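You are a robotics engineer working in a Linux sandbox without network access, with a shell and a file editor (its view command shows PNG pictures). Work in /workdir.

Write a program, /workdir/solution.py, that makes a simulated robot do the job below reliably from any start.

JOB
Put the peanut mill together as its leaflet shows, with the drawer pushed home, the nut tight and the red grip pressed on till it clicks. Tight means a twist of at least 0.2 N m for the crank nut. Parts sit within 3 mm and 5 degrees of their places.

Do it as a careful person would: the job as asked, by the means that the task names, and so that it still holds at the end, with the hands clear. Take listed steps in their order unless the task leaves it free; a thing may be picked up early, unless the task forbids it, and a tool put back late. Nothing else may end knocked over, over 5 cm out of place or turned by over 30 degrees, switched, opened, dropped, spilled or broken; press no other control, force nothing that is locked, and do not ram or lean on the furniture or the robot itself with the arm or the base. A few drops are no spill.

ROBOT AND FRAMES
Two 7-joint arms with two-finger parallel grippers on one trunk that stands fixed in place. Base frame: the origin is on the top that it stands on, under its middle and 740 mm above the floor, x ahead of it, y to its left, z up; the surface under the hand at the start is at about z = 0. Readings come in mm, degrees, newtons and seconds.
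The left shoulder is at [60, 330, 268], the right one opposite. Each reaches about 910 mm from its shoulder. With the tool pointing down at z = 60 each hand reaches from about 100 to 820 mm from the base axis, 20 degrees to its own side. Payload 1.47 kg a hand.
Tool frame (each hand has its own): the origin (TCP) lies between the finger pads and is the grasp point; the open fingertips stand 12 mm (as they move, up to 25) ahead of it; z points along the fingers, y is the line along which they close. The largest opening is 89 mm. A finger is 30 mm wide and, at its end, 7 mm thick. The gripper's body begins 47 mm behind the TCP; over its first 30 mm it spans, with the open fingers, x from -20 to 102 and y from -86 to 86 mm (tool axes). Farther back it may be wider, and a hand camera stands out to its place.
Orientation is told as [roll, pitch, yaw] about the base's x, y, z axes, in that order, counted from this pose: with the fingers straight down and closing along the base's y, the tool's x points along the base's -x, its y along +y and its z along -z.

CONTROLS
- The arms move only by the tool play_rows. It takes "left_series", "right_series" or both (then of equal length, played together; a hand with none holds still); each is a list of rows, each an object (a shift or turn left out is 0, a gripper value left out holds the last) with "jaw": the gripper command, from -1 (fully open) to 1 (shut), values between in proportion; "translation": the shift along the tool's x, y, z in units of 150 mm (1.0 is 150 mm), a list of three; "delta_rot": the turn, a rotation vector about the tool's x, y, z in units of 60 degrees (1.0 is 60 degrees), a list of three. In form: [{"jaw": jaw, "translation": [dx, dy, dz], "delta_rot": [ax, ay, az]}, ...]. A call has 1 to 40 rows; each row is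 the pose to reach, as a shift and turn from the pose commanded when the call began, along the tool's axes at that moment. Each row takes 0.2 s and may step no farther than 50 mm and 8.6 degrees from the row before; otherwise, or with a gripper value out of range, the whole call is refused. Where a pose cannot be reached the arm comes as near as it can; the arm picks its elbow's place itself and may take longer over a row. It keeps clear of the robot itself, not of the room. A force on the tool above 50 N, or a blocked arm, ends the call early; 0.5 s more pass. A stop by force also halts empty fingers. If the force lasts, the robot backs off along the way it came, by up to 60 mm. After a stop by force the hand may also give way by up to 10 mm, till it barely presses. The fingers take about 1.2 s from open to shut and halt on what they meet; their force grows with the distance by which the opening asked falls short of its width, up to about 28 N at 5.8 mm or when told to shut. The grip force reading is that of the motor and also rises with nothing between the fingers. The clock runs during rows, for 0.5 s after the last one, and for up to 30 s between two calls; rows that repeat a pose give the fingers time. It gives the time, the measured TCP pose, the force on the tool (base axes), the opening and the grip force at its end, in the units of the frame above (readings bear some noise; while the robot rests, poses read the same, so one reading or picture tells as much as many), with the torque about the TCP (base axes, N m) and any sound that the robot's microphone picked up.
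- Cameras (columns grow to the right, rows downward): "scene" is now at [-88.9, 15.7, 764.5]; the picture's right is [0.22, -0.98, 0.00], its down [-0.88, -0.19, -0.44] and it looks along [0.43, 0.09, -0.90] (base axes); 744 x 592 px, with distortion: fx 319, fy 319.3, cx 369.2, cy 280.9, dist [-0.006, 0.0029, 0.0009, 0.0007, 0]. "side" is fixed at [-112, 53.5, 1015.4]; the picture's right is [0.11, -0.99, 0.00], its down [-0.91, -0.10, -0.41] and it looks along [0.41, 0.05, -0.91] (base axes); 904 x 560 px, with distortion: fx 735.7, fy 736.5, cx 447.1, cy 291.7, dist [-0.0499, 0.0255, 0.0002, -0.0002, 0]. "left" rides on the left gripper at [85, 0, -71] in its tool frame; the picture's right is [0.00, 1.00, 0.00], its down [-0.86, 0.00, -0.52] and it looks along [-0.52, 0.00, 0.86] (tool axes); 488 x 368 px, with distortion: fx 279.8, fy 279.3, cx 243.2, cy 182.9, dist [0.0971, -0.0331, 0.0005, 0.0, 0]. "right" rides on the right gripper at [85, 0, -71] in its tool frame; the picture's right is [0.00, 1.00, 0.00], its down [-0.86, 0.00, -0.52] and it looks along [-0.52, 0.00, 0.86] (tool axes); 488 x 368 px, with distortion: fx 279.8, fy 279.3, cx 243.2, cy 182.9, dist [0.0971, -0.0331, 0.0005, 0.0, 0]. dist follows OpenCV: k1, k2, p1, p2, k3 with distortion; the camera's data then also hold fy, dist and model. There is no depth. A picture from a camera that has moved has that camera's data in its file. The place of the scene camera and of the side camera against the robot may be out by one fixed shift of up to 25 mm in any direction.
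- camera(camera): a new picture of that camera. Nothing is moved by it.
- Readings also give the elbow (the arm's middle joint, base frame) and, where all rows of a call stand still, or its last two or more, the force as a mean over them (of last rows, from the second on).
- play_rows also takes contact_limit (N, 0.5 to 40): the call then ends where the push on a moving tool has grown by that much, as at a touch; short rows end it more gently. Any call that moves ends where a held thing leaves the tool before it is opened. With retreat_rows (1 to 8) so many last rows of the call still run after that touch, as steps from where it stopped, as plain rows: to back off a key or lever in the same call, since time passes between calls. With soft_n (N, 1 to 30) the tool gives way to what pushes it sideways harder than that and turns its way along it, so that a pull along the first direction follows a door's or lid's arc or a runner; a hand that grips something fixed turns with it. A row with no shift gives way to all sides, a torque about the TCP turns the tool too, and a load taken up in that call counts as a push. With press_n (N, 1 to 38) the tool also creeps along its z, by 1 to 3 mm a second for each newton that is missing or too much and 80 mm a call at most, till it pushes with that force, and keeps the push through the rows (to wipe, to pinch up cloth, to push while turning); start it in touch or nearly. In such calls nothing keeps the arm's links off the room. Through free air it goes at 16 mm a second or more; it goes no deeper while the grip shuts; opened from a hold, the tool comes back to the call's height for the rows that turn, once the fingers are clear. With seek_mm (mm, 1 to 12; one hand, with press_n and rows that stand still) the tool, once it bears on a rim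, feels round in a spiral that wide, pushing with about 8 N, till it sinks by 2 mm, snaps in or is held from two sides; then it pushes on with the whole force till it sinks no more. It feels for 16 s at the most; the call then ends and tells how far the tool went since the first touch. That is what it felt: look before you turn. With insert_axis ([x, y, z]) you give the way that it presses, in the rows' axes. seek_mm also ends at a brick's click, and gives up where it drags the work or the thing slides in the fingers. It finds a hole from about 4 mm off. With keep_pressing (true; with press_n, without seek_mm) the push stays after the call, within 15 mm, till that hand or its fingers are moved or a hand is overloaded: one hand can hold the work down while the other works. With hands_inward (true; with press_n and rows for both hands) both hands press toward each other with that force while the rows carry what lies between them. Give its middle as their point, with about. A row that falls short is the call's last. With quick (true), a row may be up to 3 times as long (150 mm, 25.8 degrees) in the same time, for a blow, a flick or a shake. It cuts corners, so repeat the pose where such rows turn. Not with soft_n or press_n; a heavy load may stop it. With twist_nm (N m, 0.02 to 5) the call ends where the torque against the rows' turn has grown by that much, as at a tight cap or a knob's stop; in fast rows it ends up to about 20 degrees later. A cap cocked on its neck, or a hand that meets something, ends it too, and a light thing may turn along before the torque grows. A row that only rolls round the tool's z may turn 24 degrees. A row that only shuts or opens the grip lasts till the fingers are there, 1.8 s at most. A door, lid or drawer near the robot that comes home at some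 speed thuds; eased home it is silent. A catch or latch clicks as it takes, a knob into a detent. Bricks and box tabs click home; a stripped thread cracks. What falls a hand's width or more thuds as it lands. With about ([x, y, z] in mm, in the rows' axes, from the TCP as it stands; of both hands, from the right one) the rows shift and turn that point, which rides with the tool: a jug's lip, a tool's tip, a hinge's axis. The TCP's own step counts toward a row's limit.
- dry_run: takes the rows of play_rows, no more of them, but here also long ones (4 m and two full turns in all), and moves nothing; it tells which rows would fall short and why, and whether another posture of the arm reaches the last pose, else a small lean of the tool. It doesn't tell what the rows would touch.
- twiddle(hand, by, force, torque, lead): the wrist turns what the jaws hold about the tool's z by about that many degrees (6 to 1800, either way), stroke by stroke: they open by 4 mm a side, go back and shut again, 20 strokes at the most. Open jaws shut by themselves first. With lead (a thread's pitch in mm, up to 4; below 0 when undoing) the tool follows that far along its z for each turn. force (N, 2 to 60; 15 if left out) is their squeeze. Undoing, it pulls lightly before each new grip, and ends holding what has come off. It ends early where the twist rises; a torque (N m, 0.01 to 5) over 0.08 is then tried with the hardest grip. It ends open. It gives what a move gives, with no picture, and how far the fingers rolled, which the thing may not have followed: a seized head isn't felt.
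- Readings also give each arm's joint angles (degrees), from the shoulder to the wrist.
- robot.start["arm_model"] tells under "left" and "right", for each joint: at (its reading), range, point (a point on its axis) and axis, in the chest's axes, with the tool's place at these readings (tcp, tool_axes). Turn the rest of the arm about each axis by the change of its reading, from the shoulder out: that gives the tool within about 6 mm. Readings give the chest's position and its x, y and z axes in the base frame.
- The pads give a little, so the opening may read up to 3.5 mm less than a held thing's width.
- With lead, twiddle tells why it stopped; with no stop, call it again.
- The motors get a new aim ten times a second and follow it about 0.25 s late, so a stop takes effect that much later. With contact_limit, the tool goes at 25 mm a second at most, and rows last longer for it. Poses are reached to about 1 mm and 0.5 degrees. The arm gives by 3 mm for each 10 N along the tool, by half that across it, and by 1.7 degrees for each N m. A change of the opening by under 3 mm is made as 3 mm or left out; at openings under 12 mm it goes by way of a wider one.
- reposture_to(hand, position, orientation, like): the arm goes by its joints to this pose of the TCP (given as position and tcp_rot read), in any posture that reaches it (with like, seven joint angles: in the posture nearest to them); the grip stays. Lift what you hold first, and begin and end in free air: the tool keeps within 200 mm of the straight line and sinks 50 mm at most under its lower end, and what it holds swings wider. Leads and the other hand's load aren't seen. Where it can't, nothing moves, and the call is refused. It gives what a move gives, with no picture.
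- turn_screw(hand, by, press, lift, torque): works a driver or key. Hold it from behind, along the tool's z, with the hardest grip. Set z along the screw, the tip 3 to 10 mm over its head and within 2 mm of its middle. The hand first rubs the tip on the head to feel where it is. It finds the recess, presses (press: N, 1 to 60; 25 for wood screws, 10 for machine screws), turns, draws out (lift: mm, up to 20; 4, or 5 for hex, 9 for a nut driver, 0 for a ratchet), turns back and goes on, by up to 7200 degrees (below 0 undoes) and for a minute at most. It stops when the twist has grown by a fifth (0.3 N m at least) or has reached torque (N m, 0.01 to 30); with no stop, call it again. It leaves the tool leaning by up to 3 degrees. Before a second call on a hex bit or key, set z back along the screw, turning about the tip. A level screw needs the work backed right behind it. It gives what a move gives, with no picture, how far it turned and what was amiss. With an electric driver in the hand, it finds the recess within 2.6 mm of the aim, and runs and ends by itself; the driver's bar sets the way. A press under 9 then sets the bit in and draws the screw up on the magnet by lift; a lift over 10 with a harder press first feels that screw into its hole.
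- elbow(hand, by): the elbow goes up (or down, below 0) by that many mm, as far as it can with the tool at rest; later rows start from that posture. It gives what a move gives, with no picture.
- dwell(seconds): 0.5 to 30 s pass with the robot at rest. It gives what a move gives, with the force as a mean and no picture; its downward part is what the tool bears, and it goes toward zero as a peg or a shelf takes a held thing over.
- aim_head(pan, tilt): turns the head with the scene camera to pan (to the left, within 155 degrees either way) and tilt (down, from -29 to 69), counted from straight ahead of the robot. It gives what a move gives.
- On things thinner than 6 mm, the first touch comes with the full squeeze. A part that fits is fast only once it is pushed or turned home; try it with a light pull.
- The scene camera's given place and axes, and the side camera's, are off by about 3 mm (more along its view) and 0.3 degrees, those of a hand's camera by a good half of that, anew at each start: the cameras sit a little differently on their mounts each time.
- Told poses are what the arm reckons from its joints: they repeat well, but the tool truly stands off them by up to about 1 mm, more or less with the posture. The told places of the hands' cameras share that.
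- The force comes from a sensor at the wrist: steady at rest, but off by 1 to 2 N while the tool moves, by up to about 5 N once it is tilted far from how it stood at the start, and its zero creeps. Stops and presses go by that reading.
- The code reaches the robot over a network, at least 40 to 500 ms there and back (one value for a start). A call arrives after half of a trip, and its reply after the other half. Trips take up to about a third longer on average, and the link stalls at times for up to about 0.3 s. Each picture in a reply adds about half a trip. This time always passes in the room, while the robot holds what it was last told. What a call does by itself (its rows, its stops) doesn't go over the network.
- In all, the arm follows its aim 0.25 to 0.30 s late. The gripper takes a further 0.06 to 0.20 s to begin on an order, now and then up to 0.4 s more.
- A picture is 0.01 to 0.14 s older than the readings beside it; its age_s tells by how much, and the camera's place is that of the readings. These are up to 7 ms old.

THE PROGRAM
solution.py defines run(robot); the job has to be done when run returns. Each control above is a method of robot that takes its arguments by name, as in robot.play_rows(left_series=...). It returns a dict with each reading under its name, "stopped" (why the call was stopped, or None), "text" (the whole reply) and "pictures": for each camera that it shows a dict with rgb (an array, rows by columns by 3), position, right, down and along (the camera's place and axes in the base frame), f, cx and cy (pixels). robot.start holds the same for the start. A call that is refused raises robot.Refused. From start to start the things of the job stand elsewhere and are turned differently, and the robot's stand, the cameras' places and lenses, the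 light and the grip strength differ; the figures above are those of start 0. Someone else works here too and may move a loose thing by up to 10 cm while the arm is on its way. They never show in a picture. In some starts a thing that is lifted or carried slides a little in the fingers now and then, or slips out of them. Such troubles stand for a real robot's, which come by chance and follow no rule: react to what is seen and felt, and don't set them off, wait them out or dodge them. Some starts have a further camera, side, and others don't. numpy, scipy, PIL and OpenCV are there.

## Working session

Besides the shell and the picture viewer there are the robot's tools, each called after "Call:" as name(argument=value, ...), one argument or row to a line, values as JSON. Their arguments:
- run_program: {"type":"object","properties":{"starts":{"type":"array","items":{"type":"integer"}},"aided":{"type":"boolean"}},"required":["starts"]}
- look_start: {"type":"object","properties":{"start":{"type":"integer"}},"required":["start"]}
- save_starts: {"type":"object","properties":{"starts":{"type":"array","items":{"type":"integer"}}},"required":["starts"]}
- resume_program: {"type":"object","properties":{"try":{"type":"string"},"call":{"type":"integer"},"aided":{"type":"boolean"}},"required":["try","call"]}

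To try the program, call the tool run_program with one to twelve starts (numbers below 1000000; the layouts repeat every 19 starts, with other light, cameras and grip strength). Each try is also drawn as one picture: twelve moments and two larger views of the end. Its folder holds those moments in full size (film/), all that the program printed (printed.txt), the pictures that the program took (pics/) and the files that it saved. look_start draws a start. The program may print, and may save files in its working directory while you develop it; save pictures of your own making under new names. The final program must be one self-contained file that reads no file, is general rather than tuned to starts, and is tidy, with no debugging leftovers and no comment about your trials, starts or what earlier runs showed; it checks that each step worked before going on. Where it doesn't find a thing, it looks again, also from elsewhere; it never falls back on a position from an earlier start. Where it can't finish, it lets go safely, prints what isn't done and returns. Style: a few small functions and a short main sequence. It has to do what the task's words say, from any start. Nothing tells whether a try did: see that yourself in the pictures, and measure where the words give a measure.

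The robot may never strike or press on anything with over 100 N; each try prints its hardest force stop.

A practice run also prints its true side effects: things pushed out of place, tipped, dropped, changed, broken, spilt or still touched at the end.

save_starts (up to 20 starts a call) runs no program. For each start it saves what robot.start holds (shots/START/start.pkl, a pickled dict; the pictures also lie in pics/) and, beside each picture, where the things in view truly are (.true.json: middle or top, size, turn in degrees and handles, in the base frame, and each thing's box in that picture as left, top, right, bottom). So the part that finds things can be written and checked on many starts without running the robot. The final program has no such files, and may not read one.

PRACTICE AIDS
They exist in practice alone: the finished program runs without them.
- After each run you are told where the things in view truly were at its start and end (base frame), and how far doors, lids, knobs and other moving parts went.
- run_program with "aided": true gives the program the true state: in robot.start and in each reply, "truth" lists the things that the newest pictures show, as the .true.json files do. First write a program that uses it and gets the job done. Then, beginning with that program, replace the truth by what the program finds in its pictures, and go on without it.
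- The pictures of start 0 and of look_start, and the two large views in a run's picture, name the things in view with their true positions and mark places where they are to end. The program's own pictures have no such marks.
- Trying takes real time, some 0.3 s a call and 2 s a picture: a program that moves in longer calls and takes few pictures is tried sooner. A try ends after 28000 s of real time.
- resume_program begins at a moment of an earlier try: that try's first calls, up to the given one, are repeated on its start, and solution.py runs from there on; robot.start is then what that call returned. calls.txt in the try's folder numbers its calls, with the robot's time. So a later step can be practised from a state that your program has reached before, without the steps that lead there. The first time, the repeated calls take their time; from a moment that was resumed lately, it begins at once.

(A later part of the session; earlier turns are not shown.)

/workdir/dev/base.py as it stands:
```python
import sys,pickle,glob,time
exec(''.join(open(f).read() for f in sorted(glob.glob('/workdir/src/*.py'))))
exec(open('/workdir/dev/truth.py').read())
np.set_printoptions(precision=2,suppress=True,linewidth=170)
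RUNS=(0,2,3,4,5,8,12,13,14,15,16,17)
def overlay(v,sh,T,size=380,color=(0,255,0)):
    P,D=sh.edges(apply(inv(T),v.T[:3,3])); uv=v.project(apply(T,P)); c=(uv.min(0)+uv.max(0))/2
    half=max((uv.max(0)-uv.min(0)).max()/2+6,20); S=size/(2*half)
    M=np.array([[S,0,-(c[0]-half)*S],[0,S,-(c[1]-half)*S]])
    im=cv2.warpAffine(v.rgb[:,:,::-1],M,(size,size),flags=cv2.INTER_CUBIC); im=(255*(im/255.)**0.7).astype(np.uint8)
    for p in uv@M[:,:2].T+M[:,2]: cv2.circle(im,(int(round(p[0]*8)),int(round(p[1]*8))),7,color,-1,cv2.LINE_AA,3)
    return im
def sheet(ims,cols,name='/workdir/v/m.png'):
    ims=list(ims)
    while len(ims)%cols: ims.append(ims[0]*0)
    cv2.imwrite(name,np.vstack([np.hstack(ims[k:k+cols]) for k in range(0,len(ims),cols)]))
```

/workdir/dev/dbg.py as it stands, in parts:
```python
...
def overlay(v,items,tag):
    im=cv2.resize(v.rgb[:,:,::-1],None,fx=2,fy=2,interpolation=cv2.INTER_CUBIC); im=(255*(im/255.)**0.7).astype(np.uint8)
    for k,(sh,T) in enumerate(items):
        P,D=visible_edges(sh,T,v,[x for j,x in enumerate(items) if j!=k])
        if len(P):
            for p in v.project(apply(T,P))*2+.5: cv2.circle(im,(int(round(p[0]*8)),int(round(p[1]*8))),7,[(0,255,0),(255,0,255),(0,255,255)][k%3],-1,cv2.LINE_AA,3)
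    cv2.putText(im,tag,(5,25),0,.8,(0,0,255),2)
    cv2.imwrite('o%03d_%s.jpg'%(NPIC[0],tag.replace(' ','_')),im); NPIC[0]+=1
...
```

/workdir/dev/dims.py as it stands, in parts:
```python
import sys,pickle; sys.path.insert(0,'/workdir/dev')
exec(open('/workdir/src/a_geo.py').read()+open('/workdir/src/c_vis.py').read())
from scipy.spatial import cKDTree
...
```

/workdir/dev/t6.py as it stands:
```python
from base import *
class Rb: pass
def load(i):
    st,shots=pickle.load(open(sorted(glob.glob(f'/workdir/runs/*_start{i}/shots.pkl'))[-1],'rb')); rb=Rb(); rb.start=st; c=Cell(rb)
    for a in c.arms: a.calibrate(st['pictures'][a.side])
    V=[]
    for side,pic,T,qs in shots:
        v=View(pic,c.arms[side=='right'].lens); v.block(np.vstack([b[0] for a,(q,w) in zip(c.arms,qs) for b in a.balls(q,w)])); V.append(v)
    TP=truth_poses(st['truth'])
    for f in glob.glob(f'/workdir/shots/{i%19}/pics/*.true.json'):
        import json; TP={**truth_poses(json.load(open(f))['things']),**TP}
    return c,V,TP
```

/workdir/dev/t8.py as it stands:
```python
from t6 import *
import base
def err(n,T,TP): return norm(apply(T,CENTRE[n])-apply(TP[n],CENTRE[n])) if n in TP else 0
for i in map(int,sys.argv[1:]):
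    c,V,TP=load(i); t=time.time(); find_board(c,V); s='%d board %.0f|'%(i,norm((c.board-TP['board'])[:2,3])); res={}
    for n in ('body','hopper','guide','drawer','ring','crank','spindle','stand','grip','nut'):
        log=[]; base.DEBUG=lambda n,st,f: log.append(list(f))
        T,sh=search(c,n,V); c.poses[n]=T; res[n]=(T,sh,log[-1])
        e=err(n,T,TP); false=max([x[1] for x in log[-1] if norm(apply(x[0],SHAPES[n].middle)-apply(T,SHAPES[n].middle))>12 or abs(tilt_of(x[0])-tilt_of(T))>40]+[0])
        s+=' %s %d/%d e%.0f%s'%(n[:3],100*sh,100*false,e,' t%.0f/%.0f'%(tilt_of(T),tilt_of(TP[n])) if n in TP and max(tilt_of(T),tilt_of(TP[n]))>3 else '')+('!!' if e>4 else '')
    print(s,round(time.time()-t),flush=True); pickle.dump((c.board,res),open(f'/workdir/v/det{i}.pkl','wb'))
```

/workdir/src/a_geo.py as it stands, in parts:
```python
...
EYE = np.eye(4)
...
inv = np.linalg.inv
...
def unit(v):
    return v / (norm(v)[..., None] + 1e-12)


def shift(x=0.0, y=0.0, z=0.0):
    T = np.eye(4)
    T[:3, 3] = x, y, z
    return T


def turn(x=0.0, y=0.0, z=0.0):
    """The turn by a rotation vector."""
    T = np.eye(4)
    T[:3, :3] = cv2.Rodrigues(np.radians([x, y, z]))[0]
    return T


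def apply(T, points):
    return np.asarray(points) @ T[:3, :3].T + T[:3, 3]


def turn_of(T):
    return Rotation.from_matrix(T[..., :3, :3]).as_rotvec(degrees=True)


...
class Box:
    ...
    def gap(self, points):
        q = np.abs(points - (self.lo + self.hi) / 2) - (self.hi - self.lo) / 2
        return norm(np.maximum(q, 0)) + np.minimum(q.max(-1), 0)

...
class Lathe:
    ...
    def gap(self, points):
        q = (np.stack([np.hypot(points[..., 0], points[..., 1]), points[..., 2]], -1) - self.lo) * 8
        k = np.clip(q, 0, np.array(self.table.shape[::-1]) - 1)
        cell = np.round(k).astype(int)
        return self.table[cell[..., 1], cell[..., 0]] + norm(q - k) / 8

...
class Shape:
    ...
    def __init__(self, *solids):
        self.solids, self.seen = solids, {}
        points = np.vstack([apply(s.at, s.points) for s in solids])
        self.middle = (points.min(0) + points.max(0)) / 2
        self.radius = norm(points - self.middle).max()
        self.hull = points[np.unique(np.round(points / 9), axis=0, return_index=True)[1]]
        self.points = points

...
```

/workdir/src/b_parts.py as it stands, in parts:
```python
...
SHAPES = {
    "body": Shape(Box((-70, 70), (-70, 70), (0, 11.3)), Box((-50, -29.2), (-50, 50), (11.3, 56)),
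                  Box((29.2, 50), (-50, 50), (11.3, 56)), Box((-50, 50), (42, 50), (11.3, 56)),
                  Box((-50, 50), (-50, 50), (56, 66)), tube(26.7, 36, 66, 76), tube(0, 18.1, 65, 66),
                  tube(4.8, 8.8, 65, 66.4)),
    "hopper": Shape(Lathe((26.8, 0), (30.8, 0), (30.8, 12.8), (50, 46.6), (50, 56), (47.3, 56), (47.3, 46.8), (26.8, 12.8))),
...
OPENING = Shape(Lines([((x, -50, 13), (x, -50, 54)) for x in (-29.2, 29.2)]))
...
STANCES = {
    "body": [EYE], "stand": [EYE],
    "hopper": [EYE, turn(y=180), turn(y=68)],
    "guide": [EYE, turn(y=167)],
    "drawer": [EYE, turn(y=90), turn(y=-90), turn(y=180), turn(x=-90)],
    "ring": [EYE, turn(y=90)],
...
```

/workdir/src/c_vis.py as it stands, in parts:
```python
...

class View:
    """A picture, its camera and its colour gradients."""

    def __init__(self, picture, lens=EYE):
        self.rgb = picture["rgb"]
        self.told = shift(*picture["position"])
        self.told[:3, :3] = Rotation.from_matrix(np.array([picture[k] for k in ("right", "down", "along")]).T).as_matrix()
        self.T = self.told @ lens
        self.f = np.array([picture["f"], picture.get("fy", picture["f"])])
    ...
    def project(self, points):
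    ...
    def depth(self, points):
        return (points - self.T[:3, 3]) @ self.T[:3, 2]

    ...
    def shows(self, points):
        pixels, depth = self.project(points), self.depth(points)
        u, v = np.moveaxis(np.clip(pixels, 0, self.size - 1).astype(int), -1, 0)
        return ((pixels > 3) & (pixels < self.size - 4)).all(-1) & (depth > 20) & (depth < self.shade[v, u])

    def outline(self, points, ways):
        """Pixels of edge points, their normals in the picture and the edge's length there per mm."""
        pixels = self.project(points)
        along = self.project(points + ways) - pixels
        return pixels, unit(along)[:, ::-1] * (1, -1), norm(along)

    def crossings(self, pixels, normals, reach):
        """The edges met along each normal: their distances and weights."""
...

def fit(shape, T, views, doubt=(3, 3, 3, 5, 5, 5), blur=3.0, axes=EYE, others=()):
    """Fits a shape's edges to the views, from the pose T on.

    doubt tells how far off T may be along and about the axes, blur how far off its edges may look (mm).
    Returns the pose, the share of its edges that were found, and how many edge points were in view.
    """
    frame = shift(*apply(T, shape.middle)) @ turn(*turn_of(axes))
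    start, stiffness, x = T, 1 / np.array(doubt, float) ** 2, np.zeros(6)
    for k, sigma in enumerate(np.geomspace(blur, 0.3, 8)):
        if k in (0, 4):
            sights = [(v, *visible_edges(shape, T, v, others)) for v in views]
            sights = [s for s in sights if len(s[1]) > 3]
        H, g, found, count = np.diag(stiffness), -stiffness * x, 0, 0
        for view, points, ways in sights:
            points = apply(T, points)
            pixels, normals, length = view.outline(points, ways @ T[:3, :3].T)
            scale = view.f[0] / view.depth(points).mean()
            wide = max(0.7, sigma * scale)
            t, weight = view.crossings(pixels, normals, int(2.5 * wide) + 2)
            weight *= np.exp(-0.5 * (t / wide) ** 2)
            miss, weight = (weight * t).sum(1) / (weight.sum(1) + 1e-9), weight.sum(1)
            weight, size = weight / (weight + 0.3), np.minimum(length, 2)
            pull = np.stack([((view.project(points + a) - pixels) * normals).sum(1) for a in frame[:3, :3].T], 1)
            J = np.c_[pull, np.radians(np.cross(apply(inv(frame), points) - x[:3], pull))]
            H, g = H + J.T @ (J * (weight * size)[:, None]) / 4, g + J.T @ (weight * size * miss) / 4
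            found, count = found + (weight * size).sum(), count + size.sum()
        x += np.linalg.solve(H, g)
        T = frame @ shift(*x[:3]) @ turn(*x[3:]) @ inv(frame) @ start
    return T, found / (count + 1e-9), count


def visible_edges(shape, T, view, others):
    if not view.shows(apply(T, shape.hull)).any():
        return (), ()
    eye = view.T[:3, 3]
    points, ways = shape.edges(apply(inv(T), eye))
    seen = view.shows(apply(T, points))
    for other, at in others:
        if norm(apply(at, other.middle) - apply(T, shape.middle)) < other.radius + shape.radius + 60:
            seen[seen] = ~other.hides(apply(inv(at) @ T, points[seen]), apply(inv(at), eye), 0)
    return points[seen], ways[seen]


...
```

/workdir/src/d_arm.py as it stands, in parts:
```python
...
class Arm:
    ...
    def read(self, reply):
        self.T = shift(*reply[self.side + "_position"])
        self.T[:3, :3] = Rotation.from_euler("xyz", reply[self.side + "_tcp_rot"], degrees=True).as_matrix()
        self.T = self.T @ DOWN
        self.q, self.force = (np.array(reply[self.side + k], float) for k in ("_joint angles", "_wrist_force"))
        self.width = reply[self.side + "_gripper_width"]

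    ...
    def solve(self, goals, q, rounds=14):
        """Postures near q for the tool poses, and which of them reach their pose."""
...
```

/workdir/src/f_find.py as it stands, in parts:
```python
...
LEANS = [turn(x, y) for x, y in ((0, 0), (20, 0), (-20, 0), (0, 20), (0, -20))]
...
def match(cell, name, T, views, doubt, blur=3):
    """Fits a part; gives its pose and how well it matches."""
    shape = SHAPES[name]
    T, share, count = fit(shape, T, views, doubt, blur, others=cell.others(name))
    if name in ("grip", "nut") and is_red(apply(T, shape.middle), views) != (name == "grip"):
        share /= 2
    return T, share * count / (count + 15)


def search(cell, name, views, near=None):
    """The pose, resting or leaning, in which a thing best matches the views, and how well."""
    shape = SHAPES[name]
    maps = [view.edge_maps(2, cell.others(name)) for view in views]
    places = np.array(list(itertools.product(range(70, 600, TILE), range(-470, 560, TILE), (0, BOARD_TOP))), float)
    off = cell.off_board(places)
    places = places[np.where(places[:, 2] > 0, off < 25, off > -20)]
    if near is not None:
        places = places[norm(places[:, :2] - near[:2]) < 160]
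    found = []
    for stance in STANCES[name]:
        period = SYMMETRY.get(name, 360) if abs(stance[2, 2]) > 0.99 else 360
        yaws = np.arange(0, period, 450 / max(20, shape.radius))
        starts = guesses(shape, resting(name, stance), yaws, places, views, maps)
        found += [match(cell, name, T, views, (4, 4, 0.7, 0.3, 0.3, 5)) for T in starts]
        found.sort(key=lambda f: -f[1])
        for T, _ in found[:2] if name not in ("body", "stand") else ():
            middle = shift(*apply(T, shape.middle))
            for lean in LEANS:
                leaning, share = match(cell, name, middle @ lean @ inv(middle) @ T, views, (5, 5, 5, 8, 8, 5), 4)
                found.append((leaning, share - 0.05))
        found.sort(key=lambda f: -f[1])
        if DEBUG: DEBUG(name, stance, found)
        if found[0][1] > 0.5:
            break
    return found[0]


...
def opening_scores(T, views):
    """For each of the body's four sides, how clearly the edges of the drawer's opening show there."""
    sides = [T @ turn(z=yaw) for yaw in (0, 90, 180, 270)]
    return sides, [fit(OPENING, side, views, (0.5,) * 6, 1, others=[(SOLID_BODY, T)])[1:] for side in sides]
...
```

View /workdir/v/m.png

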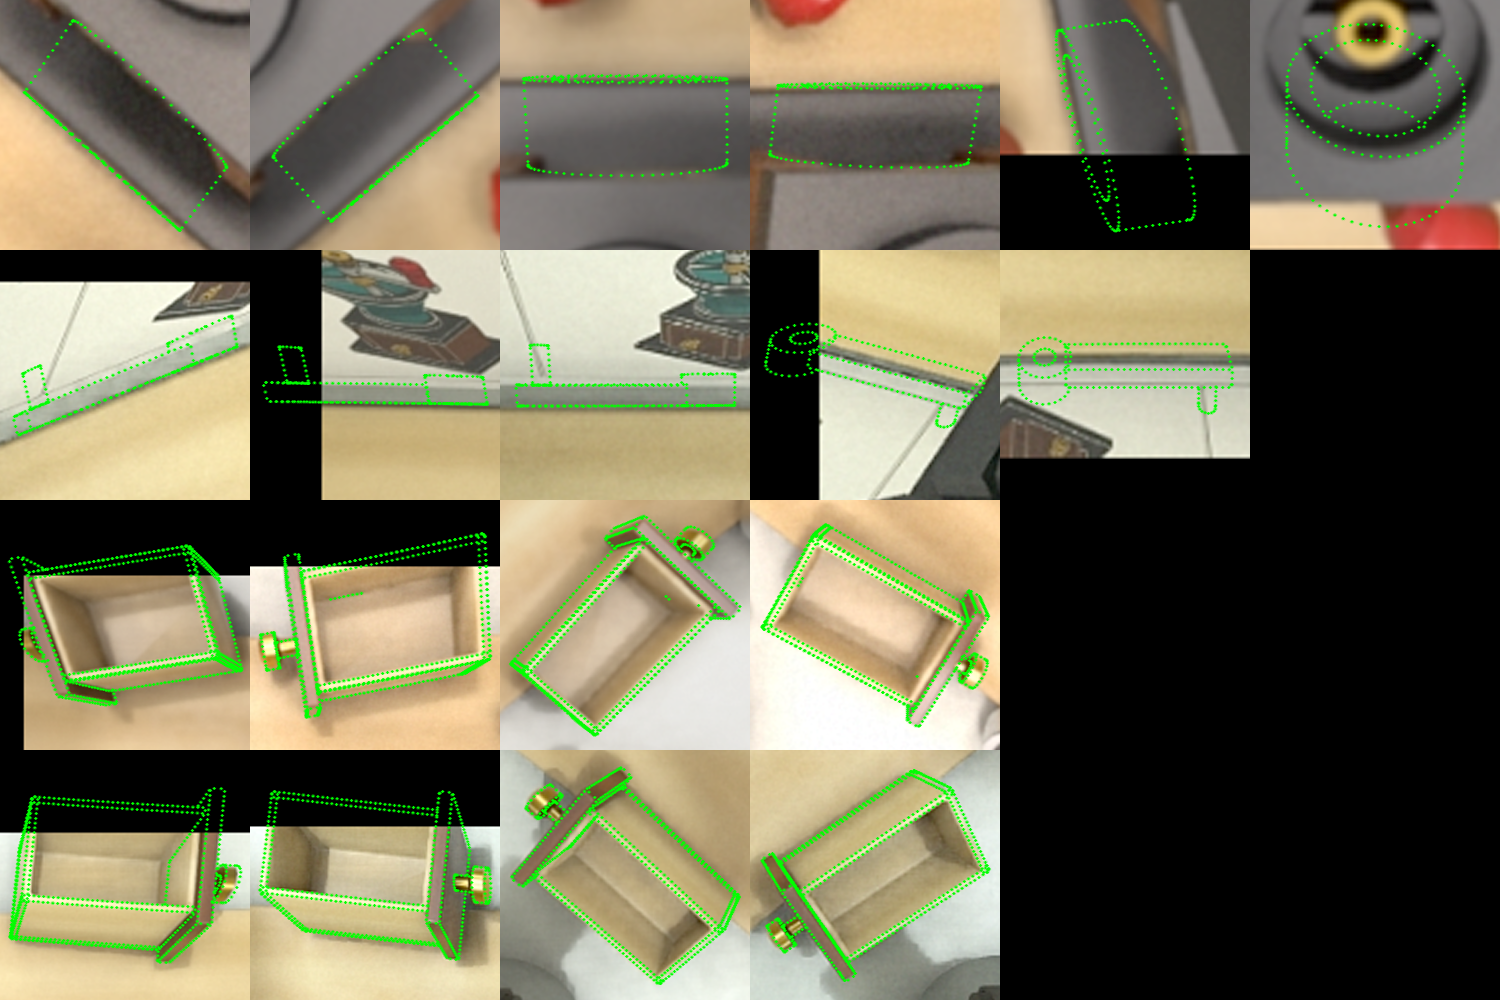

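```bash
cd /workdir && python - <<'E'
p='src/a_geo.py'; s=open(p).read()
s=s.replace('''        self.solids, self.seen = solids, {}
''','''        self.solids, self.seen = solids, {}
        for box in (s for s in solids if isinstance(s, Box)):
            corners = 0.5 * np.array(list(itertools.product((-1, 1), repeat=3))) * (1 - box.ways[:, None])
            sharp = (self.gap(apply(box.at, box.points[:, None] + corners)) < 0).sum(1) % 4 > 0
            box.points, box.ways = box.points[sharp], box.ways[sharp]
''')
open(p,'w').write(s)
p='src/c_vis.py'; s=open(p).read()
s=s.replace('''        H, g, found, count = np.diag(stiffness), -stiffness * x, 0, 0
''','''        H, g, found, count = np.diag(stiffness), -stiffness * x, np.zeros((2, 2)), np.eye(2) * 1e-6
''')
s=s.replace('''            found, count = found + (weight * size).sum(), count + size.sum()
''','''            facing = normals @ np.linalg.svd(normals.T @ pull_of_up)[0]
''') if 0 else s
open(p,'w').write(s)
E
sed -n '/^def fit/,/^def visible/p' src/c_vis.py | head -5 >/dev/null; python - <<'E'
p='/workdir/src/c_vis.py'; s=open(p).read()
a=s.index('def fit('); b=s.index('def visible_edges')
s=s[:a]+'''def fit(shape, T, views, doubt=(3, 3, 3, 5, 5, 5), blur=3.0, axes=EYE, others=()):
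    """Fits a shape's edges to the views, from the pose T on.

    doubt tells how far off T may be along and about the axes, blur how far off its edges may look (mm).
    Returns the pose, the share of its edges that were found, and how many mm of edge were in view.
    """
    frame = shift(*apply(T, shape.middle)) @ turn(*turn_of(axes))
    start, stiffness, x = T, 1 / np.array(doubt, float) ** 2, np.zeros(6)
    for k, sigma in enumerate(np.geomspace(blur, 0.3, 8)):
        if k in (0, 4):
            sights = [(v, *visible_edges(shape, T, v, others)) for v in views]
            sights = [s for s in sights if len(s[1]) > 3]
        H, g, found, count = np.diag(stiffness), -stiffness * x, 0, 0
        for view, points, ways in sights:
            points = apply(T, points)
            pixels, normals, length = view.outline(points, ways @ T[:3, :3].T)
            scale = view.f[0] / view.depth(points).mean()
            wide = max(0.7, sigma * scale)
            t, weight = view.crossings(pixels, normals, int(2.5 * wide) + 2)
            weight *= np.exp(-0.5 * (t / wide) ** 2)
            miss, weight = (weight * t).sum(1) / (weight.sum(1) + 1e-9), weight.sum(1)
            size = np.minimum(length, 2)
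            weight = size * weight / (weight + 0.3)
            pull = np.stack([((view.project(points + a) - pixels) * normals).sum(1) for a in frame[:3, :3].T], 1)
            J = np.c_[pull, np.radians(np.cross(apply(inv(frame), points) - x[:3], pull))]
            H, g = H + J.T @ (J * weight[:, None]) / 4, g + J.T @ (weight * miss) / 4
            across = (normals @ COMPASS) ** 2
            found, count = found + (weight @ across / (size @ across + 1e-9)).min() * size.sum(), count + size.sum()
        x += np.linalg.solve(H, g)
        T = frame @ shift(*x[:3]) @ turn(*x[3:]) @ inv(frame) @ start
    return T, found / (count + 1e-9), count


'''+s[b:]
s=s.replace('''class View:''','''COMPASS = np.array([f(np.radians(np.arange(0, 180, 15))) for f in (np.cos, np.sin)])


class View:''')
open(p,'w').write(s)
p='/workdir/src/f_find.py'; s=open(p).read()
s=s.replace('''    return T, share * count / (count + 15)
''','''    if cell.gap(np.c_[apply(T, shape.hull), np.zeros(len(shape.hull))][None], (name,))[0] < -4:
        share /= 2
    return T, share * count / (count + 15)
''')
s=s.replace('''        found += [match(cell, name, T, views, (4, 4, 0.7, 0.3, 0.3, 5)) for T in starts]
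        found.sort(key=lambda f: -f[1])
        for T, _ in found[:2] if name not in ("body", "stand") else ():
            middle = shift(*apply(T, shape.middle))
            for lean in LEANS:
                leaning, share = match(cell, name, middle @ lean @ inv(middle) @ T, views, (5, 5, 5, 8, 8, 5), 4)
                found.append((leaning, share - 0.05))
        found.sort(key=lambda f: -f[1])
''','''        level = sorted((match(cell, name, T, views, (4, 4, 0.7, 0.3, 0.3, 5)) for T in starts), key=lambda f: -f[1])
        leaning = [match(cell, name, about(apply(T, shape.middle), lean) @ T, views, (5, 5, 5, 8, 8, 5), 4)
                   for T, _ in level[:2] for lean in LEANS]
        odds = 1 if stance is STANCES[name][0] or name in ("grip", "spindle") else 0.85
        found += [(T, odds * share) for T, share in level] + [(T, 0.9 * odds * share) for T, share in leaning]
        found.sort(key=lambda f: -f[1])
''').replace("found[0][1] > 0.5","found[0][1] > 0.4")
open(p,'w').write(s)
p='/workdir/src/a_geo.py'; s=open(p).read()
s=s.replace('''def turn_of(T):''','''def about(point, T):
    """The move T, made about the point."""
    return shift(*point) @ T @ shift(*-np.array(point))


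def turn_of(T):''')
open(p,'w').write(s)
E
cd dev; export OMP_NUM_THREADS=1 OPENBLAS_NUM_THREADS=1; (python t8.py 35 22 21 > ../v/a.txt 2>&1 &  python t8.py 23 19 27 > ../v/b.txt 2>&1; wait); cat ../v/a.txt ../v/b.txt
```

```text
35 board 1| bod 47/0 e1 hop 41/11 e2 gui 47/0 e1 dra 43/11 e1 rin 43/11 e2 t26/26 cra 45/10 e1 spi 36/3 e1 sta 33/22 e0 gri 35/16 e1 t82/83 nut 51/24 e0 126
22 board 1| bod 48/0 e1 hop 54/14 e1 gui 54/0 e1 dra 43/27 e0 rin 47/16 e1 cra 50/11 e1 spi 42/16 e1 sta 43/25 e0 gri 45/7 e1 nut 48/10 e1 94
21 board 1| bod 48/0 e1 hop 52/11 e1 gui 51/0 e0 dra 45/30 e1 rin 39/12 e2 t26/25 cra 44/10 e1 spi 35/15 e1 sta 36/20 e0 gri 33/15 e1 t82/82 nut 56/27 e1 127
23 board 0| bod 47/0 e0 hop 50/16 e0 gui 52/0 e1 dra 41/11 e2 t17/18 rin 53/16 e1 cra 39/29 e1 spi 42/7 e1 sta 38/18 e0 gri 33/11 e1 t82/83 nut 51/8 e1 142
19 board 0| bod 51/0 e0 hop 49/17 e1 gui 56/0 e0 dra 43/30 e1 rin 48/15 e0 cra 43/16 e2 spi 30/14 e1 t97/97 sta 34/20 e0 gri 36/13 e0 t82/83 nut 54/20 e1 125
27 board 1| bod 48/0 e1 hop 48/16 e1 gui 47/0 e1 dra 40/26 e1 rin 39/18 e1 t18/16 cra 48/14 e1 spi 35/11 e1 t97/97 sta 38/16 e0 gri 36/18 e0 t82/83 nut 57/19 e1 125
```

```bash
cd /workdir/dev; export OMP_NUM_THREADS=1 OPENBLAS_NUM_THREADS=1; sed -i 's/found\[0\]\[1\] > 0.4/found[0][1] > 0.33/' ../src/f_find.py; nohup python t8.py 26 28 31 32 37 0 2 3 4 5 8 12 13 14 15 16 17 > ../v/a.txt 2>&1 &
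cd /workdir/dev; cat > t10.py <<'E'
from t6 import *
ims=[]
for i in (35,22,21,23,19,27):
    c,V,TP=load(i); c.board,res=pickle.load(open(f'/workdir/v/det{i}.pkl','rb'))
    print(i,[(round(float(a),2),round(b)) for a,b in opening_scores(TP['body'],V)[1]])
    if i in (21,23,27):
        B=TP['body']; vs=[v for v in V if v.shows(apply(B,(0,-50,30)))]; vs.sort(key=lambda v:unit(apply(inv(B),v.T[:3,3]))[1]); ims+=[overlay(v,OPENING,B@shift(),330) for v in vs[:2]]+[overlay(v,SHAPES['body'],B,330) for v in (vs[0],vs[-1])]
sheet(ims,4)
E
python t10.py
```

```text
35 [(0.5, 123), (0.09, 76), (0.23, 58), (0.04, 95)]
22 [(0.52, 147), (0.07, 68), (0.32, 97), (0.1, 67)]
21 [(0.52, 52), (0.18, 71), (0.23, 100), (0.41, 77)]
23 [(0.54, 51), (0.11, 83), (0.34, 106), (0.19, 55)]
19 [(0.5, 95), (0.2, 76), (0.33, 54), (0.31, 59)]
27 [(0.69, 78), (0.44, 48), (0.3, 62), (0.04, 68)]
```

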